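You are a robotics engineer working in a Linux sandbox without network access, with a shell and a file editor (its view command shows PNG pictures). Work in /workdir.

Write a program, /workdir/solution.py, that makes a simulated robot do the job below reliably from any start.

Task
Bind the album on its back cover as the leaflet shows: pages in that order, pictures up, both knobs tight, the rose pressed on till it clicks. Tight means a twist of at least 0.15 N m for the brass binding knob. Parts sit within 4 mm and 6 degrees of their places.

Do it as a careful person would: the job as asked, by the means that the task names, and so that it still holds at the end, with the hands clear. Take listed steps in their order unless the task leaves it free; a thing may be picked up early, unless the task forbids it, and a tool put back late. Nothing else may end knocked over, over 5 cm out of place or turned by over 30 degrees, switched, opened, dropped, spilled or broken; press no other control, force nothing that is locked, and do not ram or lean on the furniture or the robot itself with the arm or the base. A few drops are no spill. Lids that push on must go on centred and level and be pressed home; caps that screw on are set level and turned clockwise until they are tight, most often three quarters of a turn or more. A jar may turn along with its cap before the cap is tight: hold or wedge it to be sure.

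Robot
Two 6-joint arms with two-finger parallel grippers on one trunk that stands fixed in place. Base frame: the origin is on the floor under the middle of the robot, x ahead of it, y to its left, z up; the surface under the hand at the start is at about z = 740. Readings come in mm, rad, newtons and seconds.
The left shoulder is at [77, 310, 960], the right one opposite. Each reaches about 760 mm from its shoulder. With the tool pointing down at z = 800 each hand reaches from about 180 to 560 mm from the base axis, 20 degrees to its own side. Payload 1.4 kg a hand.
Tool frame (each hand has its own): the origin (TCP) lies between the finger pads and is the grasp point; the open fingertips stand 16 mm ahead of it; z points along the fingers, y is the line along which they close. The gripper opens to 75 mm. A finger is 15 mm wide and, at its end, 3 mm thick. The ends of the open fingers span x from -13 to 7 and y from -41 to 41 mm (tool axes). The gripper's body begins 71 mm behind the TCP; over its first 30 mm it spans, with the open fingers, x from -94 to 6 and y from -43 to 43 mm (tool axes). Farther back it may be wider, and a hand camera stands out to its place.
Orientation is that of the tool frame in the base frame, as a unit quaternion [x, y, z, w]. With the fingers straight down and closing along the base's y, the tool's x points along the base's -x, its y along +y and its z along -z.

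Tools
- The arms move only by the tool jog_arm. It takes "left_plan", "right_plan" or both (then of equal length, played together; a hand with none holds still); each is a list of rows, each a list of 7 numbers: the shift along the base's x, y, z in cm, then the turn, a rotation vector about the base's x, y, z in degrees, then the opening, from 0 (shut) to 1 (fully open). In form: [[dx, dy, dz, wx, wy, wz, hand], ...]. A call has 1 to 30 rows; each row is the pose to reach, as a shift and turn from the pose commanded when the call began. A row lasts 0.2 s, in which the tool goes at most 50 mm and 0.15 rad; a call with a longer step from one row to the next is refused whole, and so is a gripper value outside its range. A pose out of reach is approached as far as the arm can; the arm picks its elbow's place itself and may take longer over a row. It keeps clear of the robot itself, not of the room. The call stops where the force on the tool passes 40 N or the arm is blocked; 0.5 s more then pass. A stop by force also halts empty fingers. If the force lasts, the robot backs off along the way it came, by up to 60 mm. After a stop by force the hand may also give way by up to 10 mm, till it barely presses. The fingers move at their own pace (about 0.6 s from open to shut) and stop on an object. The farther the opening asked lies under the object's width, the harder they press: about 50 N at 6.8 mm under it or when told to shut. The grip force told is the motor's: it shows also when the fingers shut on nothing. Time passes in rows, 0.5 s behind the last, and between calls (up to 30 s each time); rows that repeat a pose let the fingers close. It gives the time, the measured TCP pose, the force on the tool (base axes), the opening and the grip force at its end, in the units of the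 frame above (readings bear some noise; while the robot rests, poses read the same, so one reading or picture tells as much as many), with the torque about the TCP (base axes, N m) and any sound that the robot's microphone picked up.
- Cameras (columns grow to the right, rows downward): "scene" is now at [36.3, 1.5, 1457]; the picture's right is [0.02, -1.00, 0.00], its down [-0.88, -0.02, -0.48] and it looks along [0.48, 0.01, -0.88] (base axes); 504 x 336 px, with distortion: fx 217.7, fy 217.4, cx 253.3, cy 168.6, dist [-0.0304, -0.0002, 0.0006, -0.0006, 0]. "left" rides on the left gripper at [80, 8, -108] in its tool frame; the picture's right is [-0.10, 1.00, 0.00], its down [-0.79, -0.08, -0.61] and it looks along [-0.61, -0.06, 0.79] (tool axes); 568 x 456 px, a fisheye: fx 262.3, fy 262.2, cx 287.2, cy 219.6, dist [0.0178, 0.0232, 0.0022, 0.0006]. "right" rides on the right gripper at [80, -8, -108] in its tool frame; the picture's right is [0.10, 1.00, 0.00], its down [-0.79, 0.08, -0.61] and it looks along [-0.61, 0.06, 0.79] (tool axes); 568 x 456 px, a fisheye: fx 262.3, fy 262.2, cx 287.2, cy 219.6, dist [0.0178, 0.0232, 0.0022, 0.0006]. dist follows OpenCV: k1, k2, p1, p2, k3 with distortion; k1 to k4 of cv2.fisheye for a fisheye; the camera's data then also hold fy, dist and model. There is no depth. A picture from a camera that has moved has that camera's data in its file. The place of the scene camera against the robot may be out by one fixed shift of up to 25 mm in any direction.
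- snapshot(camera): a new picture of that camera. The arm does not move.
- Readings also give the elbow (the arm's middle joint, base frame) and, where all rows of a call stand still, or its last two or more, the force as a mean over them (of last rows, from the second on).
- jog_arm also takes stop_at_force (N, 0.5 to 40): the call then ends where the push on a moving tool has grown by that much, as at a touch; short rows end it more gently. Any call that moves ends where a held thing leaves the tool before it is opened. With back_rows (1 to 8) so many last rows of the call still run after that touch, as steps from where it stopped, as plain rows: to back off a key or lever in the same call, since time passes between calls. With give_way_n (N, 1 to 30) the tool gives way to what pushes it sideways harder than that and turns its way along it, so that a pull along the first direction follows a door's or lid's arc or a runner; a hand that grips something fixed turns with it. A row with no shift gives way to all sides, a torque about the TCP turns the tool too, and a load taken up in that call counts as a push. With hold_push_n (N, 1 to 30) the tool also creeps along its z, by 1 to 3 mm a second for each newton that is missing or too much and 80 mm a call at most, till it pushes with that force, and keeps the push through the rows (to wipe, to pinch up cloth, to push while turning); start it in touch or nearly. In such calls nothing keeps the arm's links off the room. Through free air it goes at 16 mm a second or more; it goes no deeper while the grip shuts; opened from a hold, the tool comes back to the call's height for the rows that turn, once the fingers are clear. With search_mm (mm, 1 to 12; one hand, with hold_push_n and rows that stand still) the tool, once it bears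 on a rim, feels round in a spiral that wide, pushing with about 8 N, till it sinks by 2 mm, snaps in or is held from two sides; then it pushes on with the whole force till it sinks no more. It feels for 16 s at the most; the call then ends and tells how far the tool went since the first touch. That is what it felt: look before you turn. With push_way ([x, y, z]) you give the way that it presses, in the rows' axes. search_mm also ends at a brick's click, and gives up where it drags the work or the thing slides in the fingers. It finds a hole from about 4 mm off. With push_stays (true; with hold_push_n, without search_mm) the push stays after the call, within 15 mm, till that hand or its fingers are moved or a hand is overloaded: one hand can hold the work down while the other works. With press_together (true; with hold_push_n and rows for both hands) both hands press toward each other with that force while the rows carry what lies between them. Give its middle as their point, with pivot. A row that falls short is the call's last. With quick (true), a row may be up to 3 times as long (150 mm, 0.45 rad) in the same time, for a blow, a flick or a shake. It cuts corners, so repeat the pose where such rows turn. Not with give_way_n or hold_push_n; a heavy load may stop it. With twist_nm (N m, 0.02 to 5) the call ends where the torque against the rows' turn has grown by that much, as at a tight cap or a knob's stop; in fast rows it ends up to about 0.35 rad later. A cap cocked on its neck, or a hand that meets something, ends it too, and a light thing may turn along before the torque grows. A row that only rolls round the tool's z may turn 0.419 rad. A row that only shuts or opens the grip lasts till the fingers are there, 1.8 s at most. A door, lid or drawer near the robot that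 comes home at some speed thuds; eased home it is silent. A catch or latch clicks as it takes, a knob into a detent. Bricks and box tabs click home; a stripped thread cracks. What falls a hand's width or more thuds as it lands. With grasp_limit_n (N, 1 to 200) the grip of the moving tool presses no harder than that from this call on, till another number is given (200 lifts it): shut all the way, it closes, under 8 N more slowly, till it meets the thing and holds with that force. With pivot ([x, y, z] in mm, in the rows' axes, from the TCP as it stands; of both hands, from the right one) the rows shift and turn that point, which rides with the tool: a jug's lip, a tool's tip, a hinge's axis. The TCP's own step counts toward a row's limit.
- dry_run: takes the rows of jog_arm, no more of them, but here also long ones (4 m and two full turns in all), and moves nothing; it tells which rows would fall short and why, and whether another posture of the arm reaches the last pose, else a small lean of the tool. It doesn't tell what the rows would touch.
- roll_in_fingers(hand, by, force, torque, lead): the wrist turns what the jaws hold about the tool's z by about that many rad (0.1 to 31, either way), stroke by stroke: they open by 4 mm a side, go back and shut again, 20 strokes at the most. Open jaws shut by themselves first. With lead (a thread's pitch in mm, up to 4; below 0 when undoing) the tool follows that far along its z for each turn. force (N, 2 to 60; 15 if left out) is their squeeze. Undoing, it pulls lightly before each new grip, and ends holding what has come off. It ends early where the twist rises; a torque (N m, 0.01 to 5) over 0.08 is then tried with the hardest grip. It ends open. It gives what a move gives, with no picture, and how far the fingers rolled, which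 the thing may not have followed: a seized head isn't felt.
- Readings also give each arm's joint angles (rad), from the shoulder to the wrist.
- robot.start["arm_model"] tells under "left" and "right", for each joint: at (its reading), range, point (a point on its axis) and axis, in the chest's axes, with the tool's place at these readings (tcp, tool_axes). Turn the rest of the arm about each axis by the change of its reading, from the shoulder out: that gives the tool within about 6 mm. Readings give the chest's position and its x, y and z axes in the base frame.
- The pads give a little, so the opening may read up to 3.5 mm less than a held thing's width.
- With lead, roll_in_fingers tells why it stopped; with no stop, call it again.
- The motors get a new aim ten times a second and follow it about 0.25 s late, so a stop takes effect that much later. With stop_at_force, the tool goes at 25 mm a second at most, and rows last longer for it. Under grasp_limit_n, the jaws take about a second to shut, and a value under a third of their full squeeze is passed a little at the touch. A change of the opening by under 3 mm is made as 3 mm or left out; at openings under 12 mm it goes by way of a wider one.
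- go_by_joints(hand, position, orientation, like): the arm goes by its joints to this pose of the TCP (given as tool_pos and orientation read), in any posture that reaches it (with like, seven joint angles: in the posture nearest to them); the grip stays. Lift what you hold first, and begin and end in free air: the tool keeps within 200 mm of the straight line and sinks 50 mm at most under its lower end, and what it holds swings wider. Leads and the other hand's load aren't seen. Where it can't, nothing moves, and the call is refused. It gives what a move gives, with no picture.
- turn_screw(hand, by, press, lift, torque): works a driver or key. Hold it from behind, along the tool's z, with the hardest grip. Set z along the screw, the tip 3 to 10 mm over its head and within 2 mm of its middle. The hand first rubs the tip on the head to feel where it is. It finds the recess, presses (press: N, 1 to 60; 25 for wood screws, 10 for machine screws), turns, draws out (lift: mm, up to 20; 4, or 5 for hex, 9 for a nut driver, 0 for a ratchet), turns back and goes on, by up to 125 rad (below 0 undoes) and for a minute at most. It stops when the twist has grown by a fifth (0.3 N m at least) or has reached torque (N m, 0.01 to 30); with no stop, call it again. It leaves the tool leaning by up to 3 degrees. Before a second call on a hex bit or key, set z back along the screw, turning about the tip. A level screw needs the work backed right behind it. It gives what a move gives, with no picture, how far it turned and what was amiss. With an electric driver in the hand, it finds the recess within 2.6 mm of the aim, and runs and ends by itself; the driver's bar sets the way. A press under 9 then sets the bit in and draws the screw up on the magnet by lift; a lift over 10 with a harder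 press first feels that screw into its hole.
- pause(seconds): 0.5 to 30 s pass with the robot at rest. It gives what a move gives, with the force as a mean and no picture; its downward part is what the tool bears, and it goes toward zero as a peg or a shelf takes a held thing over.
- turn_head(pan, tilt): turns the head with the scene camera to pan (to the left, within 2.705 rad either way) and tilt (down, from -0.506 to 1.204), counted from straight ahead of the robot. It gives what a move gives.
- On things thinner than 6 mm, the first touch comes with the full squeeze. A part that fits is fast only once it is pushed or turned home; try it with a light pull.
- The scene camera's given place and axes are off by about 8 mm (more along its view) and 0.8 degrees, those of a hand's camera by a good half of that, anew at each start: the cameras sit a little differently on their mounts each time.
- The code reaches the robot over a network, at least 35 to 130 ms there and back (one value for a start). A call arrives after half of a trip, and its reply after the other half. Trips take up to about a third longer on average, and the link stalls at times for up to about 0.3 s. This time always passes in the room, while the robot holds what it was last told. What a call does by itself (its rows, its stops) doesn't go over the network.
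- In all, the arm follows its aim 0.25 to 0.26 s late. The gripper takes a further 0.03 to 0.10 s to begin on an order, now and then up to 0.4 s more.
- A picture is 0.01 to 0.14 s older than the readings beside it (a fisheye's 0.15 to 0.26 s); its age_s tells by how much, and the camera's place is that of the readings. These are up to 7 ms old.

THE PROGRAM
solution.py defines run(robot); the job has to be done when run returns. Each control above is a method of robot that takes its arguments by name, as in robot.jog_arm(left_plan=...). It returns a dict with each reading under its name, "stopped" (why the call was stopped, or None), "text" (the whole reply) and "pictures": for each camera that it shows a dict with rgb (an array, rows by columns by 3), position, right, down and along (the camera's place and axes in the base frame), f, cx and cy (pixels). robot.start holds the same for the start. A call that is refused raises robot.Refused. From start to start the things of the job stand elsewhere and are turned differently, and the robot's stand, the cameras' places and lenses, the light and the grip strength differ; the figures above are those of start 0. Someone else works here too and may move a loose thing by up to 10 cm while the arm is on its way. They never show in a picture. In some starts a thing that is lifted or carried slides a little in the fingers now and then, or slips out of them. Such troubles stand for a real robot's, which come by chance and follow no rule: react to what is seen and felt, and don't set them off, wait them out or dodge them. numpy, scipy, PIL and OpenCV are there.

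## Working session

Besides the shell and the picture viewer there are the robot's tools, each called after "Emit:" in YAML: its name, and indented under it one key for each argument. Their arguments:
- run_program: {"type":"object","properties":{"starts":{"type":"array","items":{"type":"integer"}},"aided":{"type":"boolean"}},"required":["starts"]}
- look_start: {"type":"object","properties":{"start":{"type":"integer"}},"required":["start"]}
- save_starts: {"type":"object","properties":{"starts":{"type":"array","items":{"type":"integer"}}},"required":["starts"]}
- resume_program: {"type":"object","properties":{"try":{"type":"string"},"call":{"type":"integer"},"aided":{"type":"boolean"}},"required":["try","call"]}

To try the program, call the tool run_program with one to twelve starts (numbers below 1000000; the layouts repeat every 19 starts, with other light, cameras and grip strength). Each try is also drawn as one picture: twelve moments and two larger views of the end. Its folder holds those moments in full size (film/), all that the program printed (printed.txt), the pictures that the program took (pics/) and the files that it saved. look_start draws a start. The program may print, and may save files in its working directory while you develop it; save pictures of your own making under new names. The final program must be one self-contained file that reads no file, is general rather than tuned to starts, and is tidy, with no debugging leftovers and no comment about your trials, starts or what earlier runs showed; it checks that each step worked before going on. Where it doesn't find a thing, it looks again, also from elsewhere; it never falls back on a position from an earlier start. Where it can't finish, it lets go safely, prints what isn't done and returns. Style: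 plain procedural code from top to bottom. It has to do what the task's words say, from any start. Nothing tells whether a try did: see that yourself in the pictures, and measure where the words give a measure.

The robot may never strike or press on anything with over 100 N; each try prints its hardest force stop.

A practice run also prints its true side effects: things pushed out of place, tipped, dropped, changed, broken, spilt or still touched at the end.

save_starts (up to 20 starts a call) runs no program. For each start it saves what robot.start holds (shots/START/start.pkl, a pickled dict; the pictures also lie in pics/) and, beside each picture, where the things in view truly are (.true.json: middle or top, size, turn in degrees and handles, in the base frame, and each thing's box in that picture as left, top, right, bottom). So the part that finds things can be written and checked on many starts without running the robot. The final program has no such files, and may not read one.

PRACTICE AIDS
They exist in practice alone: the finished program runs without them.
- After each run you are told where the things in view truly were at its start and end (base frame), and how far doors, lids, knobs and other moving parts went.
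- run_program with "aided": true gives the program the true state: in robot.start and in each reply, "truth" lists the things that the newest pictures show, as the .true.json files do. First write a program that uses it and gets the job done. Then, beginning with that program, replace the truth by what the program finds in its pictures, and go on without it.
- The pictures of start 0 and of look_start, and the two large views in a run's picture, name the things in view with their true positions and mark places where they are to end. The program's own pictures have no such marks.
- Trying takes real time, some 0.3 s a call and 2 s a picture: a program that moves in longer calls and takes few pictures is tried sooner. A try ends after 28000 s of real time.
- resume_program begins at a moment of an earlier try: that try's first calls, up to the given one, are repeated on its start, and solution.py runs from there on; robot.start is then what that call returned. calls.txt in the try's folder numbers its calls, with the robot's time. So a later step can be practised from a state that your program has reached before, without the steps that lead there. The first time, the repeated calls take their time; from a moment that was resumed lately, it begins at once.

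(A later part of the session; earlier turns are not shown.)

```bash
cd /workdir; cat src/c_cam.py src/d_setup.py
```

```text
# ---------------------------------------------------------------- cameras

def project(pic, points, camera=None):
    camera = pic["pose"] if camera is None else camera
    p = (np.asarray(points, float) - camera[:3, 3]) @ camera[:3, :3]
    k = pic["dist"]
    if pic["model"] == "fisheye":
        radius = np.hypot(p[..., 0], p[..., 1]) + 1e-9
        angle = np.arctan2(radius, p[..., 2])
        a2 = angle ** 2
        scale = angle * (1 + a2 * (k[0] + a2 * (k[1] + a2 * (k[2] + a2 * k[3])))) / radius
        x, y = p[..., 0] * scale, p[..., 1] * scale
    else:
        depth = np.maximum(p[..., 2], 1e-3)
        a, b = p[..., 0] / depth, p[..., 1] / depth
        r2 = np.minimum(a * a + b * b, 4)
        scale = 1 + r2 * (k[0] + r2 * (k[1] + r2 * k[4]))
        x = a * scale + 2 * k[2] * a * b + k[3] * (r2 + 2 * a * a)
        y = b * scale + k[2] * (r2 + 2 * b * b) + 2 * k[3] * a * b
    return np.stack([pic["f"] * x + pic["cx"], pic["fy"] * y + pic["cy"]], -1)


def fisheye_rays(pic):
    rows, columns = pic["rgb"].shape[:2]
    x, y = np.meshgrid((np.arange(columns) - pic["cx"]) / pic["f"], (np.arange(rows) - pic["cy"]) / pic["fy"])
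    radius = np.hypot(x, y) + 1e-9
    table = np.linspace(0, 1.6, 2000)
    angle = np.interp(radius, table * np.polyval([*pic["dist"][::-1], 1], table ** 2), table)
    return np.stack([x / radius * np.sin(angle), y / radius * np.sin(angle), np.cos(angle)], -1)


def on_plane(camera, rays, z):
    ways = rays @ camera[:3, :3].T
    return camera[:3, 3] + ways * ((z - camera[2, 3]) / np.minimum(ways[..., 2], -1e-3))[..., None]


def blur(image, sigma):
    return cv2.GaussianBlur(image, (0, 0), sigma)


def sample(image, pixels, smooth=False):
    if not pixels.size:
        return np.zeros(pixels.shape[:-1] + image.shape[2:])
    pixels = pixels.astype(np.float32)
    return cv2.remap(image, pixels[..., 0], pixels[..., 1], cv2.INTER_CUBIC if smooth else cv2.INTER_LINEAR)


def plane_points(low, high, z, step):
    """A raster on a level plane; its rows run along x, its columns along y."""
    x, y = np.meshgrid(*map(np.arange, low[:2], high[:2], np.ones(2) * step), indexing="ij")
    return np.stack([x, y, np.full(x.shape, z)], -1)


def take_picture(robot, camera):
    pic = dict(robot.snapshot(camera=camera)["pictures"][camera], camera=camera)
    pic["pose"] = frame([pic["right"], pic["down"], pic["along"]], pic["position"])
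    pic["colour"] = pic["rgb"].astype(np.float32)
    pic["grey"] = pic["colour"] @ np.array([0.3, 0.55, 0.15], np.float32)
    return pic


def tint_of(colour):
    """Red over green and blue over green, as logarithms: this hardly changes in a shadow."""
    return np.log((np.maximum(colour[..., [0, 2]], 0) + 4) / (np.maximum(colour[..., 1:2], 0) + 4))


def gripper_mask(pic, arm):
    """The pixels that the gripper leaves free."""
    free = np.ones(pic["grey"].shape, np.uint8)
    shapes = [np.array([[x, y, z] for x in (-94, 6) for y in (-48, 48) for z in (-71, -101)], float)]
    for side in (-1, 1):
        outline = np.vstack([FINGER, [[10, 27, -71], [-66, 0, -71], [10, 0, -71]]])
        outline[:, 1] = side * (arm["width"] / 2 + outline[:, 1])
        shapes += [outline[1:6], outline[[0, 1, 5, 6, 7, 8]]]
    for shape in shapes:
        hull = cv2.convexHull(np.round(project(pic, shape, arm["mount"])).astype(np.int32))
        cv2.fillConvexPoly(free, hull, 0)
    free[int(project(pic, [6, 0, -71], arm["mount"])[1]):] = 0
    free &= arm["rays"][..., 2] > 0.47
    return cv2.erode(free, np.ones((5, 5)), borderValue=0) > 0


def find_edges(image, pixels, normals, reach, way=None):
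    """For each point the strongest step in the image along its normal: offset in pixels, and height."""
    offsets = np.arange(-reach - 1, reach + 1.1, 0.5)
    profile = sample(image, pixels[:, None] + offsets[None, :, None] * normals[:, None], True)
    steps = (profile[:, 2:] - profile[:, :-2]).reshape(len(pixels), len(offsets) - 2, -1)
    steps = length(steps) if way is None else np.einsum("nkc,nc->nk", steps, way)
    offsets = offsets[1:-1]
    peaks = (steps[:, 1:-1] >= steps[:, :-2]) & (steps[:, 1:-1] > steps[:, 2:])
    merit = np.where(peaks, steps[:, 1:-1] * np.exp(-0.5 * (offsets[1:-1] / reach) ** 2), 0)
    n, k = np.arange(len(pixels)), merit.argmax(1) + 1
    a, b, c = steps[n, k - 1], steps[n, k], steps[n, k + 1]
    fine = np.clip((a - c) / np.minimum(2 * (a - 2 * b + c), -1e-9), -0.5, 0.5)
    return offsets[k] + 0.5 * fine, np.where(merit.max(1) > 0, b, 0)


def outline_pixels(pic, points, outward, tangents, camera=None):
    """Where outline points show in the picture, and the outward normal there."""
    pixels = project(pic, points, camera)
    along = project(pic, points + 0.1 * tangents, camera) - pixels
    normals = np.stack([along[:, 1], -along[:, 0]], 1) / length(along)[:, None]
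    side = np.sum(normals * (project(pic, points + 0.1 * outward, camera) - pixels), 1)
    return pixels, normals * np.where(side < 0, -1, 1)[:, None]


def robust_step(jacobian, offsets, weights, prior, away, scale):
    """Least squares with little weight for outliers; away is how far the estimate is from its prior."""
    step = np.zeros(jacobian.shape[1])
    for spread in scale * np.array([4, 2, 1.4, 1, 1]):
        w = weights / (1 + ((offsets - jacobian @ step) / spread) ** 2) ** 2 / scale ** 2
        step = np.linalg.solve(jacobian.T @ (jacobian * w[:, None]) + prior, jacobian.T @ (w * offsets) - prior @ away)
    return step


def calibrate_mount(arm, pics):
    """Find where the camera sits on its hand from the outline of the open fingers."""
    points, outward, tangents = [], [], []
    for side in (-1, 1):
        corners = FINGER * [1, side, 1] + [0, side * OPENING / 2, 0]
        for a, b, count, out in zip(corners, corners[1:], (8, 10, 3, 4, 14), (side, side, 0, -side, -side)):
            shares = np.linspace(0.15, 0.85, count) if count > 3 else np.full(count, 0.5)
            points += [a + (b - a) * s for s in shares]
            tangents += [b - a] * count
            outward += [[0, out, 0] if out else [1, 0, 0]] * count
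    points, outward, tangents = np.array(points), np.array(outward, float), np.array(tangents)
    pic, told = pics[0], arm["told_mount"]
    grey = np.mean([p["grey"] for p in pics], 0)
    _, normals = outline_pixels(pic, points, outward, tangents, told)
    shifts = np.stack(np.meshgrid(np.arange(-9, 9.1, 0.6), np.arange(-9, 9.1, 0.6), np.arange(-18, 18.1, 1.2)), -1)
    shifts = shifts.reshape(-1, 3) @ told[:3, :3].T
    pixels = project(pic, points - shifts[:, None], told)
    level = np.log(blur(grey, 1) + 10)
    contrast = sample(level, pixels + 1.5 * normals) - sample(level, pixels - 1.5 * normals)
    mount = nudge(told, shifts[np.clip(contrast, -0.1, 0.5).sum(1).argmax()])
    prior = np.diag(np.r_[[10.0] * 3, np.radians([0.15] * 3)] ** -2)
    for reach in (4, 3, 2, 2):
        pixels, normals = outline_pixels(pic, points, outward, tangents, mount)
        offsets, heights = find_edges(blur(grey, 0.6), pixels, normals, reach, np.ones((len(points), 1)))
        jacobian = np.stack([np.sum((project(pic, points, nudge(mount, d)) - pixels) * normals, 1) / 1e-4
                             for d in np.eye(6) * 1e-4], 1)
        mount = nudge(mount, robust_step(jacobian, offsets, heights > 2.5, prior, gap(mount, told), 0.5))
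    arm["mount"] = mount
    return np.mean((np.abs(offsets) < 1) & (heights > 2.5)) > 0.6


# ---------------------------------------------------------------- locating a hand camera on the board's grid

def board_pixels(pic, arm):
    """The pixels that show bare board; the plaques have nearly its colour. Also notes the board's tint in the picture."""
    camera, things = pic["pose"], world["loose"] + world["placed"]
    if arm["load"]:
        things.append(dict(arm["load"], pose=camera @ inverse(arm["mount"]) @ arm["load"]["in_hand"]))
    spots = on_plane(camera, arm["rays"], BOARD_Z)
    inside = hide_blocks(pic, [blocks_of(thing)[1] for thing in things if is_page(thing["kind"])])
    inside &= np.all(np.abs(spots[..., :2] - world["board"]) < BOARD_HALF, -1)
    near = length(spots - camera[:3, 3]) < 2.4 * (camera[2, 3] - BOARD_Z)
    tint, light = tint_of(blur(pic["colour"], 1.5)), blur(pic["grey"], 3)
    expected = arm.get("tint", np.array([-0.05, -0.05]))
    like = inside & (length(tint - expected) < (0.06 if "tint" in arm else 0.4))
    pic["tint"] = expected
    if like.sum() < 500:
        return like & False
    counts, xs, ys = np.histogram2d(*tint[like].T, bins=80, range=[[-0.8, 0.8]] * 2, weights=light[like] ** 2)
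    i, j = np.unravel_index(blur(counts, 1).argmax(), counts.shape)
    pic["tint"] = np.median(tint[like & (length(tint - [xs[i] + 0.01, ys[j] + 0.01]) < 0.08)], 0)
    usual = np.percentile(light[like], 70)
    bare = inside & near & (length((tint - pic["tint"]) * [1.7, 1]) < 0.11) & (light > 0.4 * usual) & (light < 1.35 * usual)
    bare &= np.hypot(*np.gradient(np.log(blur(pic["grey"], 1.3) + 4))) < 0.035
    bare = cv2.morphologyEx(bare.astype(np.uint8), cv2.MORPH_CLOSE, np.ones((3, 3)))
    return cv2.erode(bare, np.ones((7, 7))) > 0


def line_image(pic, bare, sigma):
    """Thin bright lines on the bare board, and the noise in that image."""
    mask = bare.astype(np.float32)
    fine, wide = (blur(pic["grey"] * mask, s) / (blur(mask, s) + 1e-3) for s in (sigma, 2.5 * sigma))
    lines = (fine - wide) * mask
    noise = 1.48 * np.median(np.abs(lines[bare])) + 1e-3
    return np.clip(lines, -4 * noise, 4 * noise).astype(np.float32), noise


def search_grid_attitude(pic, arm, camera, bare, span):
    """The tilt, turn and height of the camera that make the grid square and of the right size."""
    lines, _ = line_image(pic, bare, 1.0)
    spots = on_plane(camera, arm["rays"][bare], BOARD_Z)
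    middle = np.average(spots, 0, length(spots - camera[:3, 3]) ** -4)
    raster = plane_points(middle - 128, middle + 127.5, BOARD_Z, 1.0)
    window = np.exp(-0.5 * (length(raster - middle) / 75) ** 2).astype(np.float32)
    turns, scales = np.meshgrid(np.radians(np.arange(-span, span + 0.1, 0.4)), np.arange(0.87, 1.15, 0.007))

    def squareness(tilt_x, tilt_y):
        tilted = nudge(camera, np.radians([0, 0, 0, tilt_x, tilt_y, 0]))
        image = cv2.copyMakeBorder(sample(lines, project(pic, raster, tilted)) * window, 0, 256, 0, 256, 0)
        spectrum = np.fft.fftshift(length(cv2.dft(image, flags=cv2.DFT_COMPLEX_OUTPUT)))
        score = sum(sample(spectrum, 256 + (512 * order / GRID / scales)[..., None] * np.dstack([np.sin(a), np.cos(a)]))
                    for order in (2, 3, 4) for a in (turns, turns + np.pi / 2))
        best = np.unravel_index(score.argmax(), score.shape)
        return score[best], tilt_x, tilt_y, turns[best], scales[best]

    tilts = np.arange(-span, span + 0.1, 2)
    best = max(squareness(a, b) for a in tilts for b in tilts)
    for step in (1, 0.5):
        best = max(squareness(best[1] + a * step, best[2] + b * step) for a in (-1, 0, 1) for b in (-1, 0, 1))
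    _, tilt_x, tilt_y, turn, scale = best
    camera = nudge(camera, np.radians([0, 0, 0, tilt_x, tilt_y, 0]))
    return nudge(camera, np.array([0, 0, (camera[2, 3] - BOARD_Z) * (1 / scale - 1), 0, 0, -turn]))


def fit_grid(pic, arm, camera, bare, prior):
    """Refine the camera's pose on the grid lines. Returns it and how far the lines stand out of the noise."""
    corner = world["board"] - BOARD_HALF
    rays = arm["rays"][bare]
    light = blur(pic["grey"], 3)[bare]
    spots = on_plane(camera, rays, BOARD_Z)
    votes = line_image(pic, bare, 1.0)[0][bare] * length(spots - camera[:3, 3]) ** -2
    for axis in (0, 1):
        phase = np.bincount(((spots[:, axis] - corner[axis]) * 4 // 1).astype(int) % 80, votes, 80)
        phase = np.convolve(np.tile(phase, 3), np.hanning(13), "same")[80:160]
        camera = nudge(camera, -np.eye(3)[axis] * wrap((phase.argmax() + 0.5) / 4, GRID))
    first = camera
    for sigma, rounds in ((2.2, 3), (1.4, 3), (0.9, 5)):
        lines, noise = line_image(pic, bare, sigma)
        lines, noise = lines[bare], noise * 3.5 * sigma
        narrow, wide = np.hypot(sigma, 0.9), np.hypot(2.5 * sigma, 0.9)
        for _ in range(rounds):
            spots = on_plane(camera, rays, BOARD_Z)
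            sight = spots - camera[:3, 3]
            model, jacobian = 0, 0
            for axis in (0, 1):
                normal = np.eye(3)[axis] - np.outer(sight[:, axis] / sight[:, 2], UP)
                zoom = pic["f"] / length(sight) / length(normal)
                off = wrap(spots[:, axis] - corner[axis], GRID) * zoom
                a, b = (np.exp(-0.5 * (off / s) ** 2) / s for s in (narrow, wide))
                model = model + light * zoom * (a - b)
                slope = light * zoom ** 2 * off * (b / wide ** 2 - a / narrow ** 2)
                jacobian = jacobian + slope[:, None] * np.hstack([normal, np.cross(sight, normal)])
            gain = model @ lines / (model @ model)
            if gain <= 0:
                return camera, 0.0
            jacobian = jacobian * gain / noise
            camera = nudge(camera, np.linalg.solve(jacobian.T @ jacobian + prior, jacobian.T @ (lines - gain * model)
                                                   / noise - prior @ gap(camera, first)))
    return camera, gain * length(model) / noise


# Lightness at half weight and two colour differences, so that a part's edge outweighs its shadow's.
EDGE_CHANNELS = np.array([[1 / 6, 1, 0], [1 / 6, -1, -1], [1 / 6, 0, 1]], np.float32)
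GRID_PRIOR = np.diag(np.r_[3, 3, 2, np.radians([0.6] * 3)] ** -2)


def hand_picture(robot, arm):
    pic = take_picture(robot, arm["hand"])
    if "rays" not in arm:
        arm["rays"] = fisheye_rays(pic)
    pic.update(read=pic["pose"] @ inverse(arm["told_mount"]), q=arm["q"], free=gripper_mask(pic, arm))
    pic["read"][:3, 3] = arm["read"][:3, 3]
    pic["edges"] = blur(np.sqrt(pic["colour"] + 2), 0.6) @ EDGE_CHANNELS
    pic["pose"] = nudge(pic["read"], reading_error(arm, arm["q"])) @ arm["mount"]
    return pic


def keep_sample(arm, pic):
    arm["samples"].append((pic["q"], error_terms(arm, pic["q"]), pic["read"], pic["pose"]))
    arm["tint"] = pic["tint"]
    learn_errors(arm)


def pick_cell(pic, camera, expected, doubt):
    """The grid repeats. Shift the camera by whole cells, so that the board's edges and the back cover show in their places."""
    raster = plane_points(world["board"] - BOARD_HALF - 60, world["board"] + BOARD_HALF + 60, BOARD_Z, 4.0)
    pixels, ways = project(pic, raster, camera), camera[:3, 3] - raster
    seen = (sample(pic["free"].astype(np.float32), pixels) > 0.99) & (ways[..., 2] > 0.45 * length(ways))
    colour = sample(blur(pic["colour"], 1), pixels)
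    tint = tint_of(colour) - pic["tint"]
    board, wood = seen & (length(tint * [1, 0.6]) < 0.045), seen & within(tint, *WOOD)
    board &= colour[..., 1] > 0.5 * np.median(colour[board, 1]) if board.any() else False

    def misfit(shift):
        places = raster[board] + shift
        wrong = np.sum((off_board(places) > 4) | (box_distance(places[:, :2] - world["jig"], COVER_HALF) < -4))
        wrong += np.sum(off_board(raster[wood] + shift) < -4)
        return wrong / 10 + 3 * np.log1p(((camera[:2, 3] + shift[:2] - expected[:2, 3]) / (doubt[:2] + 2)) ** 2 / 2).sum()

    shifts = plane_points([-GRID] * 2, [GRID + 1] * 2, 0, GRID).reshape(-1, 3)
    trace("cell", np.sort([misfit(s) for s in shifts])[:3], min(shifts, key=misfit), level=3)
    return nudge(camera, min(shifts, key=misfit))


def look(robot, arm):
    """A picture of a hand's camera with its true pose. "located" tells whether the grid confirmed that pose."""
    pic = hand_picture(robot, arm)
    expected = pic["pose"]
    terms = error_terms(arm, arm["q"])
    doubt = np.sqrt(np.diag(terms @ arm["doubt"] @ terms.T) + ERROR_NOISE ** 2)
    bare = board_pixels(pic, arm)
    pic["located"] = False
    if bare.sum() > 2500:
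        starts = [lambda: expected, lambda: search_grid_attitude(pic, arm, expected, bare, 2)]
        for start in starts[::-1] if doubt[3:].max() > 0.008 else starts:
            camera, score = fit_grid(pic, arm, start(), bare, GRID_PRIOR)
            if score > 10:
                camera = pick_cell(pic, camera, expected, doubt)
            change = np.abs(gap(camera, expected))
            trace("look", score, change * D6, doubt * D6, level=3)
            if score > 10 and np.all(change < np.r_[7, 7, 7, [0.025] * 3] + 4 * doubt * [1, 1, 1, 0.5, 0.5, 0.5]):
                pic.update(pose=camera, located=True)
                keep_sample(arm, pic)
                break
    pic["tool"] = pic["pose"] @ inverse(arm["mount"])
    return pic


# ---------------------------------------------------------------- getting to know the place

def bearing_to(arm, place):
    out = np.asarray(place)[:2] - arm["points"][0, :2]
    return np.degrees(np.arctan2(out[1], out[0]))


def back_cover_match(pic, middle, reach, step):
    """The place near middle that looks most like the dark back cover in its four light brackets."""
    half = np.array([80.0, 102.0])
    raster = plane_points(middle - reach - half, middle + reach + half, BOARD_Z + 4, step)
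    pixels = project(pic, raster)
    image = np.log(sample(pic["grey"], pixels) + 10)
    x, y = np.abs(plane_points(-half, half + step / 2, 0, step)[..., :2]).transpose(2, 0, 1)
    template = np.where((x < 57.5) & (y < 80), -1.0, np.where((x > 33) & (x < 68) & (y > 56) & (y < 91), 0.3, 0))
    if "free" in pic:
        seen = sample(pic["free"].astype(np.float32), pixels) > 0.99
        image = np.where(seen, image, np.median(image[seen]) - 0.4)
    score = cv2.matchTemplate(image.astype(np.float32), template.astype(np.float32), cv2.TM_CCOEFF_NORMED)
    i, j = np.unravel_index(score.argmax(), score.shape)
    return raster[i, j, :2] + half, score[i, j]


def find_back_cover(robot):
    for pan, tilt in ((0.15, 1.0), (-0.2, 0.9), (0.5, 0.9)):
        robot.turn_head(pan=pan, tilt=tilt)
        place, score = back_cover_match(take_picture(robot, "scene"), np.array([480.0, 50.0]), np.array([200, 400]), 2.5)
        if score > 0.6:
            world["jig"], world["board"] = place, place + BOARD_FROM_JIG
            return True
    return False


def view_pose(arm, place, turn, height, back):
    """A pose that looks at place with the hand turned from its bearing; the fingers stay behind the place."""
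    yaw = bearing_to(arm, place) + turn
    ahead = np.array([np.cos(np.radians(yaw)), np.sin(np.radians(yaw))])
    for pitch in (0, 10, 20, 30, 40):
        spot = np.asarray(place)[:2] + ahead * (back - 2.5 * pitch)
        T = hand_pose([*spot, height], yaw, pitch)
        q = solve_joints(arm, T)
        if q[2] > 0.6 and q[3] < 1.48:
            return T
    return None


def calibrate(robot, arm):
    """Look at the back cover from several sides, to tie the arm's readings and its camera to the board."""
    pics = []
    for turn in (0, 45, -45, 20, -20, 65, -65):
        T = view_pose(arm, world["jig"], turn, 900, 30)
        if T is None or not travel(robot, arm, T, OPENING):
            continue
        pic = hand_picture(robot, arm)
        bare = board_pixels(pic, arm)
        if bare.sum() < 5000:
            continue
        pic["pose"] = search_grid_attitude(pic, arm, pic["pose"], bare, 4 if pics else 8)
        place, match = back_cover_match(pic, world["jig"], 60, 1.0)
        if match < 0.6:
            continue
        if not any(other["samples"] for other in arms.values()):
            world["jig"], world["board"] = place, place + BOARD_FROM_JIG
        pic["pose"] = nudge(pic["pose"], np.r_[world["jig"] - place, 0])
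        bare = board_pixels(pic, arm)
        pic["pose"], score = fit_grid(pic, arm, pic["pose"], bare, GRID_PRIOR / 10)
        trace("calibrate", arm["hand"], turn, match, score)
        if score < 10:
            continue
        pic["located"] = True
        pics.append(pic)
        mounted = calibrate_mount(arm, pics)
        keep_sample(arm, pic)
        if len(pics) >= 3 and mounted:
            return pics
    return None


def survey(robot, arm):
    """Pictures of the arm's side of the board."""
    pics = []
    for dx, dy, pitch in ((-110, 150, 0), (-110, 350, 0), (20, 380, 20), (20, 150, 20)):
        place = np.maximum(world["jig"] + [dx, dy * SIDE[arm["hand"]]], [320, -np.inf])
        poses = [hand_pose([place[0] - back, place[1], 910], bearing_to(arm, place) / 2, pitch) for back in range(0, 200, 20)]
        for T, q in zip(poses, solve_joints(arm, np.array(poses))):
            if q[2] > 0.6:
                if travel(robot, arm, T, 0):
                    pics.append(look(robot, arm))
                break
    return pics
```

```bash
cd /workdir; cat src/e_parts.py
```

```text
# ---------------------------------------------------------------- the parts and where they stand

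def box_distance(points, half):
    """Level distance from a rectangle about the origin; negative inside."""
    d = np.abs(points[..., :2]) - half
    return length(np.maximum(d, 0)) + np.minimum(d.max(-1), 0)


def off_board(points):
    return box_distance(np.asarray(points)[..., :2] - world["board"], BOARD_HALF)


def is_page(kind):
    return "half" in PARTS[kind]


def holes_of(kind):
    return np.c_[HOLES, [0, 0]] if is_page(kind) else np.zeros((1, 3))


def blocks_of(thing):
    """Rounded upright boxes that enclose a thing: pose, half sizes, corner radius, height."""
    part, T = PARTS[thing["kind"]], thing["pose"]
    if is_page(thing["kind"]):
        plaque = T @ pose([*PLAQUE_AT, 0])
        blocks = [(T, part["half"], 0, part["slab"]), (plaque, PLAQUE_HALF, 0, part["plaque"])]
        return blocks + [(plaque, np.zeros(2), STUD_RADIUS, part["height"])] * (thing["kind"] == "front cover")
    return [(T, np.zeros(2), part["radius"], part["height"])]


def album_blocks():
    blocks = [(pose([*world["jig"], BOARD_Z]), JIG_HALF, 0, COVER_SLAB)]
    blocks += [(world["album"] @ pose([*hole, 0]), np.zeros(2), COLLAR_RADIUS + 1, POST_TOP) for hole in HOLES]
    return blocks + [block for thing in world["placed"] for block in blocks_of(thing)]


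def clearance(points, blocks, margin=0.0):
    """How far each point stays from the nearest block, when the blocks are widened by margin."""
    least = np.full(points.shape[:-1], 100.0)
    for T, half, radius, height in blocks:
        local = apply(inverse(T), points)
        least = np.minimum(least, np.maximum(box_distance(local, half) - radius - margin, local[..., 2] - height))
    return least


def hide_blocks(pic, blocks):
    """The free pixels of a picture that these blocks don't cover."""
    free = pic["free"].astype(np.uint8)
    ways = np.exp(1j * np.linspace(0, 2 * np.pi, 24, endpoint=False))
    ways = np.stack([ways.real, ways.imag], 1)
    for T, half, radius, height in blocks:
        rim = ways / np.abs(ways).max(1, keepdims=True) * half + ways * radius
        pixels = project(pic, apply(T, [[*p, z] for p in rim for z in (0, height)]))
        cv2.fillConvexPoly(free, cv2.convexHull(np.round(pixels).astype(np.int32)), 0)
    return free > 0


def ground_height(points, thing):
    """The height of whatever the thing could lie on at these points."""
    heights = np.where(off_board(points) < 0, BOARD_Z, TABLE_Z)
    kind, flat = thing["kind"], points.reshape(-1, 3)[:, :2]
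    later = list(PARTS)[list(PARTS).index(kind) + 1:] if is_page(kind) else PARTS
    below = [other for other in world["loose"] if is_page(other["kind"]) and other["kind"] in later] + world["placed"]
    blocks = [(world["album"], COVER_HALF, 0, COVER_SLAB)] + [block for other in below for block in blocks_of(other)]
    for T, half, radius, height in blocks + album_blocks()[1:3] * is_page(kind):
        if length(T[:2, 3] - flat[0]) < length(half) + radius + length(np.ptp(flat, axis=0)):
            local = (points[..., :2] - T[:2, 3]) @ T[:2, :2]
            top = np.round(T[2, 3] + height + local @ T[2, :2], 1)
            heights = np.where(box_distance(local, half) < radius, np.maximum(heights, top), heights)
    return heights


def axis_pose(middle, axis, kind, yaw=0.0):
    """The pose of a part with its middle and its axis as given."""
    turn = np.cross(UP, axis)
    turn *= np.arccos(min(axis[2], 1)) / max(length(turn), 1e-9)
    return nudge(pose(middle, yaw), np.r_[0, 0, 0, turn]) @ pose(-UP * PARTS[kind]["height"] / 2)


def rest_pose(thing, place, yaw=0.0):
    """How a part comes to rest with its middle over place: flat, or leaning on an edge."""
    kind = thing["kind"]
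    half, radius = PARTS[kind].get("half", np.zeros(2)), PARTS[kind].get("radius", 0)
    under = plane_points(-half - radius, half + radius + 0.1, 0, 2.0 if is_page(kind) else 0.75).reshape(-1, 3)
    under = under[box_distance(under, half) <= radius]
    spots = apply(pose([0, 0, 0], yaw), under)
    heights = ground_height(spots + [*place, 0], thing)
    if np.ptp(heights) < 1.5:
        return pose([*place, heights.max()], yaw)
    slope = linprog([0, 0, 1], -spots - UP, -heights, bounds=(None, None)).x[:2]
    if length(slope) < 0.01:
        return pose([*place, heights.max()], yaw)
    downhill = np.r_[-slope / length(slope), 0]
    leans = np.radians(np.arange(0, 48, 1.5))
    poses = [axis_pose([*place, 0], UP * np.cos(lean) + downhill * np.sin(lean), kind, yaw) for lean in leans]
    points = np.array([apply(T, under) for T in poses])
    lifts = (ground_height(points, thing) - points[..., 2]).max(1)
    return nudge(poses[lifts.argmin()], UP * lifts.min())


def middle_of(thing):
    return apply(thing["pose"], UP * PARTS[thing["kind"]]["height"] / 2)


# ---------------------------------------------------------------- finding parts in a view from above

def top_view(pics, low, high):
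    """The pictures laid flat and blended, with the board as neutral grey. "sight" is low where the view is slanted."""
    points = plane_points(low, high, BOARD_Z + 8, 1.0)
    on_album = box_distance(points[..., :2] - world["album"][:2, 3], COVER_HALF) < 0
    tops = [thing["pose"][2, 3] + PARTS[thing["kind"]]["slab"] for thing in world["placed"] if is_page(thing["kind"])]
    points[on_album, 2] = max(tops, default=BOARD_Z + COVER_SLAB) + 8
    colour, weights, sight = 0, 1e-12, 0
    for pic in pics:
        pixels = project(pic, points)
        ways = pic["pose"][:3, 3] - points
        free, bare = (sample(np.float32(mask), pixels) > 0.99 for mask in (pic["free"], hide_blocks(pic, album_blocks()[1:])))
        steep = ways[..., 2] / length(ways) * np.where(on_album, free, bare)
        weight = np.where(steep > 0.5, (steep * 200 / length(ways)) ** 8, 0)
        balance = np.exp(-np.array([pic["tint"][0], 0, pic["tint"][1]]))
        colour = colour + sample(pic["colour"], pixels) * balance * weight[..., None]
        weights, sight = weights + weight, np.maximum(sight, steep)
    colour = (colour / weights[..., None]).astype(np.float32)
    sight = sight * (points[..., 0] > world["board"][0] - BOARD_HALF[0] - 25)
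    return dict(points=points, colour=colour, tint=tint_of(blur(colour, 0.8)), sight=sight, seen=sight > 0.5)


def ring_mean(image, inner, outer, sector=None):
    """Around each pixel the mean over a ring, or over one sixth of it."""
    x, y = np.mgrid[-int(outer):int(outer) + 1, -int(outer):int(outer) + 1]
    kernel = (np.hypot(x, y) >= inner) & (np.hypot(x, y) <= outer)
    if sector is not None:
        kernel &= np.arctan2(y, x) % (2 * np.pi) // (np.pi / 3) == sector
    return cv2.filter2D(image.astype(np.float32), -1, (kernel / kernel.sum()).astype(np.float32))


def within(tint, low, high):
    return np.all((tint > low) & (tint < high), -1)


def find_page(view, kind):
    """The best match of a rectangle of the page's colour with the plaque left out: score, place and yaw."""
    part = PARTS[kind]
    like = length(view["tint"] - part["tint"]) < 0.45 * length(np.array(part["tint"]))
    evidence = cv2.blur((np.where(like, 1.0, -1.0) * view["seen"]).astype(np.float32), (3, 3))[::3, ::3]
    evidence = cv2.copyMakeBorder(evidence, 38, 38, 38, 38, cv2.BORDER_CONSTANT, value=0)
    raster = plane_points([-114, -114], [115, 115], 0, 3.0)
    best = -1, None, None
    for yaw in range(0, 360, 4) if (like & view["seen"]).sum() > 4000 else ():
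        local = apply(pose([0, 0, 0], -yaw), raster)
        outside = box_distance(local, part["half"])
        inside = np.minimum(-outside, box_distance(local[..., :2] - PLAQUE_AT, PLAQUE_HALF))
        template = np.tanh(inside / 3) * np.clip((15 - outside) / 6, 0, 1)
        score = cv2.matchTemplate(evidence, (template / np.abs(template).sum()).astype(np.float32), cv2.TM_CCORR)
        i, j = np.unravel_index(score.argmax(), score.shape)
        if score[i, j] > best[0]:
            best = score[i, j], view["points"][3 * i, 3 * j, :2], yaw
    return best


def round_part_scores(view):
    """For each round part a map of how well it fits at each place; above 0.55 counts as found."""
    tint, points = view["tint"], view["points"] * [1, 1, 0] + TABLE_Z * UP
    pages = [blocks_of(thing)[0] for thing in world["loose"] if is_page(thing["kind"])]
    on_pages, on_album = clearance(points, pages) < 2, clearance(points, album_blocks()[:1]) < 0
    seen = view["seen"] & ~on_pages & ~(on_album & (parts_left("front cover") > 0))
    light = np.log(view["colour"][..., 0] + 10)
    label = box_distance(points[..., :2] - world["board"] - LABEL_AT, LABEL_HALF) < 6
    wood = within(tint, *WOOD)
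    brass = within(tint, [0.05, -3.0], [0.8, -0.65]) & seen
    petals = within(tint, [0.05, -0.3], [0.2, 0.08]) | (view["colour"][..., 1] > 235) & within(tint, [-0.1, -0.12], [0.2, 0.2])
    petals &= (np.hypot(*np.gradient(blur(light, 0.8))) > 0.018) & seen & ~label
    ground = within(tint, [-0.15, -0.25], [0.05, 0.12]) | within(tint, [0.17, -3.0], [0.8, -0.15]) | label | on_album | ~seen
    hole = ring_mean(light, 0, 2)
    on_cover = box_distance(points[..., :2] - world["album"][:2, 3], COVER_HALF) < -7
    alone = (on_pages | on_cover) * (0.7 - 2 * ring_mean(wood, 12, 15))
    ring = [np.minimum(ring_mean(wood, 5, 7.5, k), np.maximum((ring_mean(light, 5, 7.5, k) - hole) / 0.5, alone)) for k in range(6)]
    rose = [0.95 * ring_mean(petals, 0, 13)] + [ring_mean(ground, 27, 35, k) for k in range(6)]
    scores = dict(ring=np.min(ring, 0), knob=ring_mean(brass, 0, 11) - 0.7 * ring_mean(brass, 17, 22), rose=np.min(rose, 0))
    possible = (ring_mean(view["seen"], 0, 8) > 0.99) & (clearance(points, album_blocks()[1:3]) > 6) & (off_board(points) < 130)
    doubt = sum(0.2 * (length((points - place)[..., :2]) < 12) for place in world["mirages"])
    return {kind: score * possible - doubt for kind, score in scores.items()}


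def parts_left(kind):
    return PARTS[kind]["count"] - sum(thing["kind"] == kind for thing in world["placed"])


def placed_cover():
    return next((thing for thing in world["placed"] if thing["kind"] == "front cover"), None)


def remove(things, thing):
    things[:] = [other for other in things if other is not thing]


def notice_parts(pics, middle, reach):
    """Bring the list of loose parts up to date with these pictures, around middle."""
    view = top_view(pics, middle - reach, middle + reach)

    def keep(kind, found):
        unseen = []
        for old in [thing for thing in world["loose"] if thing["kind"] == kind]:
            remove(world["loose"], old)
            index = np.round(middle_of(old)[:2] - middle + reach).astype(int)
            patch = view["sight"][max(0, index[0] - 12):max(0, index[0] + 12), max(0, index[1] - 12):max(0, index[1] + 12)]
            in_view = patch.shape == (24, 24) and patch.min() > 0.72 and not is_page(kind)
            if not in_view and all(length(middle_of(old) - middle_of(new)) > 18 for new in found):
                unseen.append(old)
        world["loose"] += (found + unseen if is_page(kind) else unseen + found)[:parts_left(kind)]

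    for kind in filter(is_page, PARTS):
        score, place, yaw = find_page(view, kind) if parts_left(kind) else (0, None, None)
        trace("page", kind, score, level=2)
        keep(kind, [dict(kind=kind, pose=pose([*place, BOARD_Z], yaw))] if score > 0.45 else [])
    for kind, score in round_part_scores(view).items():
        found = []
        while score.max() > 0.55 and len(found) < parts_left(kind):
            peak = view["points"][np.unravel_index(score.argmax(), score.shape)]
            near = length((view["points"] - peak)[..., :2]) < 1.7 * PARTS[kind]["radius"]
            place = view["points"][near & (score > 0.85 * score.max())].mean(0)[:2]
            found.append(dict(kind=kind, pose=rest_pose(dict(kind=kind), place), score=score.max()))
            score[near] = 0
        trace(kind, [round(float(f["score"]), 2) for f in found], "rest", score.max(), level=2)
        keep(kind, found)


# ---------------------------------------------------------------- measuring a pose from outlines

def box_outline(eye, middle, half, low, high, share=0.9):
    """The outline of an upright box as seen from eye: rows of point, outward direction and tangent."""
    rows = []
    for axis in (0, 1):
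        for sign in (-1, 1):
            out, along = sign * np.eye(3)[axis], np.eye(3)[1 - axis]
            z = low if (eye[axis] - middle[axis]) * sign > half[axis] else high
            rows += [[np.r_[middle, z] + out * half[axis] + along * s, out, along]
                     for s in np.linspace(-share, share, int(half[1 - axis] / 3.5)) * half[1 - axis]]
    return np.array(rows)


def round_outline(eye, middle, radius, low, high, count):
    angles = np.linspace(0, 2 * np.pi, count, endpoint=False)
    out = np.stack([np.cos(angles), np.sin(angles), np.zeros(count)], 1)
    points = np.r_[middle, 0] + radius * out
    points[:, 2] = np.where(np.sum(out * (eye - points), 1) > 0, low, high)
    return np.stack([points, out, np.cross(UP, out)], 1)


def post_outline(eye, middle, low):
    side = np.cross(UP, eye - np.r_[middle, 0])
    side /= length(side)
    heights = np.r_[np.arange(COLLAR_Z - 6, low, -3.0), np.linspace(COLLAR_Z + 0.5, POST_TOP - 0.5, 6)]
    radii = np.interp(heights, [COLLAR_Z - 1, COLLAR_Z, POST_TOP], [SHAFT_RADIUS, COLLAR_RADIUS, TIP_RADIUS])
    rows = [[np.r_[middle, z] + s * side * radius, s * side, UP] for s in (-1, 1) for z, radius in zip(heights, radii)]
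    tip = round_outline(eye, middle, TIP_RADIUS, -1, POST_TOP, 16)
    return np.concatenate([rows, tip[tip[:, 0, 2] > 0]])


def outline_of(kind, eye):
    part, origin = PARTS[kind], np.zeros(2)
    if is_page(kind):
        rows = [box_outline(eye, origin, part["half"], 0, part["slab"]),
                box_outline(eye, PLAQUE_AT, PLAQUE_HALF, part["slab"], part["plaque"])]
        rows += [round_outline(eye, hole, part["hole"], part["slab"], part["slab"], 12) for hole in HOLES]
    elif kind == "ring":
        rows = [round_outline(eye, origin, *part["rim"], 40), round_outline(eye, origin, *part["bore"], 20)]
    else:
        rows = [round_outline(eye, origin, *part["rim"], 48)]
    return np.concatenate(rows)


def visible_outline(pic, T, kind):
    """Points, pixels and normals of the outline that a part at T would show. The album counts as a kind too."""
    eye = apply(inverse(T), pic["pose"][:3, 3])
    if kind == "album":
        edge = box_outline(eye, np.zeros(2), COVER_HALF, 0, COVER_SLAB, 0.55)
        bare = hide_blocks(pic, [block for thing in world["placed"] for block in blocks_of(thing)])
        rows = [edge[sample(bare.astype(np.float32), project(pic, apply(T, edge[None, :, 0])))[0] > 0.99]]
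        top = max([thing["pose"][2, 3] + 8 - BOARD_Z for thing in world["placed"]] + [COVER_SLAB + 8])
        rows = np.concatenate(rows + [post_outline(eye, hole, top) for hole in HOLES[2 - parts_left("knob"):]])
    else:
        rows = outline_of(kind, eye)
    points = apply(T, rows[:, 0])
    pixels, normals = outline_pixels(pic, points, rows[:, 1] @ T[:3, :3].T, rows[:, 2] @ T[:3, :3].T)
    seen = sample(pic["free"].astype(np.float32), pixels[None])[0] > 0.99
    return points[seen], pixels[seen], normals[seen]


def outline_contrast(pics, T, kind):
    steps = [0.0] * 10
    for pic in pics:
        _, pixels, normals = visible_outline(pic, T, kind)
        if len(pixels):
            inner, outer = sample(pic["edges"], np.array([pixels - 1.2 * normals, pixels + 1.2 * normals]))
            steps += list(np.minimum(length(outer - inner), 2.5))
    return np.mean(steps)


def fit_pose(pics, T, kind, doubt, reaches):
    """Move a pose onto the edges in the pictures. doubt is how far it may be off, in mm and degrees.

    Returns the pose and the share of its outline that lies on an edge.
    """
    first, prior = T, np.diag(np.r_[doubt[:3], np.radians(doubt[3:])] ** -2.0)
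    for reach in reaches:
        rows = [np.zeros((0, 8))]
        for pic in pics:
            points, pixels, normals = visible_outline(pic, T, kind)
            if len(points):
                offsets, heights = find_edges(pic["edges"], pixels, normals, reach)
                slope = np.stack([np.sum((project(pic, points + d) - pixels) * normals, 1) for d in np.eye(3) / 100], 1) * 100
                rows.append(np.c_[slope, np.cross(points - T[:3, 3], slope), offsets, heights])
        rows = np.vstack(rows)
        if len(rows) < 12:
            return first, 0.0
        weights = np.clip((rows[:, 7] - 0.25) / 0.6, 0, 1)
        T = nudge(T, robust_step(rows[:, :6], rows[:, 6], weights, prior, gap(T, first), max(0.7, reach / 4)))
    return T, np.mean((np.abs(rows[:, 6]) < 1.1) & (rows[:, 7] > 0.3))


def fit_near(pics, T, kind, doubt):
    """Like fit_pose, searching close by and, where that fits clearly better, farther off."""
    close, far = (fit_pose(pics, T, kind, doubt, reaches) for reaches in ((5, 3, 2, 2), (14, 8, 5, 3, 2, 2)))
    return far if far[1] > close[1] + 0.1 else close


def facing(pic, middle, half):
    """The line of sight to middle, two directions across it, and the pixels of a raster that lies in them."""
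    way = middle - pic["pose"][:3, 3]
    way /= length(way)
    across = np.linalg.svd(way[None])[2][1:]
    return way, across, project(pic, middle + plane_points([-half] * 2, [half + 0.1] * 2, 0, 0.5)[..., :2] @ across)


def roughness(pic, middle):
    """Petals are shaded all over; the plaque, which has their colour, is smooth."""
    light = blur(np.log(sample(pic["grey"], facing(pic, middle, 11)[2]) + 10), 1.5)
    return np.percentile(np.abs(light - blur(light, 5)), 30)


def rose_match(pic, middle, axes):
    """How well a rose with each of these axes fits the picture, as maps across the line of sight through middle."""
    way, across, pixels = facing(pic, middle, 48)
    colour, free = sample(blur(pic["colour"], 0.8), pixels), sample(pic["free"].astype(np.float32), pixels)
    tint = tint_of(colour) - pic["tint"]
    unfaded = np.clip((262 - colour.max(-1, keepdims=True)) / 35, 0, 1)
    petal = np.clip(1 - length((tint - unfaded * PETAL_TINT) / PETAL_SPREAD), -1, 1)
    yellow = np.clip((blur(tint[..., 1], 12) - blur(tint[..., 1], 3)) / 0.06, -1, 1)
    green = within(tint, [-3, -3], [-0.05, -0.25]) - 0.15
    raster = plane_points([-28, -28], [28.1, 28.1], 0, 0.5)[..., :2]

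    def patch(axis, z, radius, half_height):
        shape = across @ (radius ** 2 * np.eye(3) + (half_height ** 2 - radius ** 2) * np.outer(axis, axis)) @ across.T
        spots = raster - across @ axis * (z - PARTS["rose"]["height"] / 2)
        return np.clip(0.5 + (1 - np.sqrt(np.sum(spots @ np.linalg.inv(shape) * spots, -1))) * radius / 2.5, 0, 1)

    maps = []
    for axis in axes:
        blossom = patch(axis, *BLOSSOM)
        heart = patch(axis, *ROSE_HEART) * np.clip((-way @ axis - 0.3) / 0.3, 0, 1)
        inside, around = blossom - heart, patch(axis, *np.add(BLOSSOM, [0, 7, 7])) - blossom
        layers = ((petal, inside / inside.sum() - around / around.sum()), (yellow, heart / 1000),
                  (green, patch(axis, *ROSE_BASE) * (1 - blossom) / 750))
        maps.append(sum(cv2.matchTemplate(np.float32(image * free), np.float32(shape), cv2.TM_CCORR) for image, shape in layers))
    return across, maps


def measure_rose(pics, thing, reach):
    """The rose's pose and how well it fits. Several pictures also tell whether it stands or lies on its side."""
    middle, axes = middle_of(thing), [thing["pose"][:3, 2]]
    if len(pics) > 1:
        axes = [UP] + [np.array([np.cos(a), np.sin(a), 1]) / np.sqrt(2) for a in np.radians(np.arange(0, 360, 10))]
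    places = plane_points(middle - reach, middle + reach + 0.1, 0, 0.5)
    matches = [rose_match(pic, middle, axes) for pic in pics]
    best = 0, middle, axes[0]
    for k, axis in enumerate(axes if pics else []):
        heights = middle[2:] if len(pics) == 1 else np.unique(ground_height(places, thing).round()) + (10 if k == 0 else 12)
        for z in heights:
            spots = places + z * UP
            score = np.mean([sample(maps[k], (40 + 2 * (spots - middle) @ across.T)[..., ::-1]) for across, maps in matches], 0)
            if score.max() > best[0]:
                best = score.max(), spots[score > score.max() - 0.01].mean(0), axis
    return axis_pose(best[1], best[2], "rose"), best[0]


def measure_loose(pics, thing, reach):
    """Measure a part that lies within reach of where it is thought to be. Returns whether it is there."""
    kind, T = thing["kind"], thing["pose"]
    if is_page(kind):
        starts = T, rest_pose(thing, middle_of(thing)[:2], yaw_of(T))
        T, share = max((fit_pose(pics, T, kind, [5] * 6, (2 * reach, reach, 3, 2, 2)) for T in starts), key=lambda fit: fit[1])
    elif kind == "rose":
        T, share = measure_rose(pics, thing, reach)
        share *= len(pics) < 2 or np.mean([roughness(pic, apply(T, BLOSSOM[0] * UP)) for pic in pics]) > 0.015
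    else:
        shifts = plane_points([-reach] * 2, [reach + 0.1] * 2, 0, 1.0).reshape(-1, 3)
        poses = [nudge(T, s) if thing.get("on_post") else rest_pose(thing, (middle_of(thing) + s)[:2]) for s in shifts]
        T = max(poses, key=lambda T: outline_contrast(pics, T, kind))
        T, share = fit_pose(pics, T, kind, FLAT_DOUBT if tilt_of(T) < 1 else [1, 1, 1, 3, 3, 0.02], (2, 2, 2))
    trace("measured", kind, T[:3, 3], yaw_of(T), tilt_of(T), share, level=2)
    if share > 0.55:
        thing["pose"] = T
    return share > 0.55


def measure_album(pics):
    T, share = fit_near(pics, world["album"], "album", [1.2, 1.2, 0.02, 0.02, 0.02, 0.7])
    trace("album", T[:2, 3] - world["jig"], yaw_of(T), share, level=2)
    if share > 0.5:
        world["album"] = T


def is_at(pics, kind, goal):
    """Whether the pictures show a part of this kind at the pose goal."""
    T, share = fit_near(pics, goal, kind, [2] * 6 if is_page(kind) else FLAT_DOUBT)
    trace("is at", kind, gap(T, goal) * D6, share)
    miss = apply(T, holes_of(kind)) - apply(goal, holes_of(kind))
    return share > 0.55 and length(miss).max() < (4 if is_page(kind) else 6) and tilt_of(T) < 3
```

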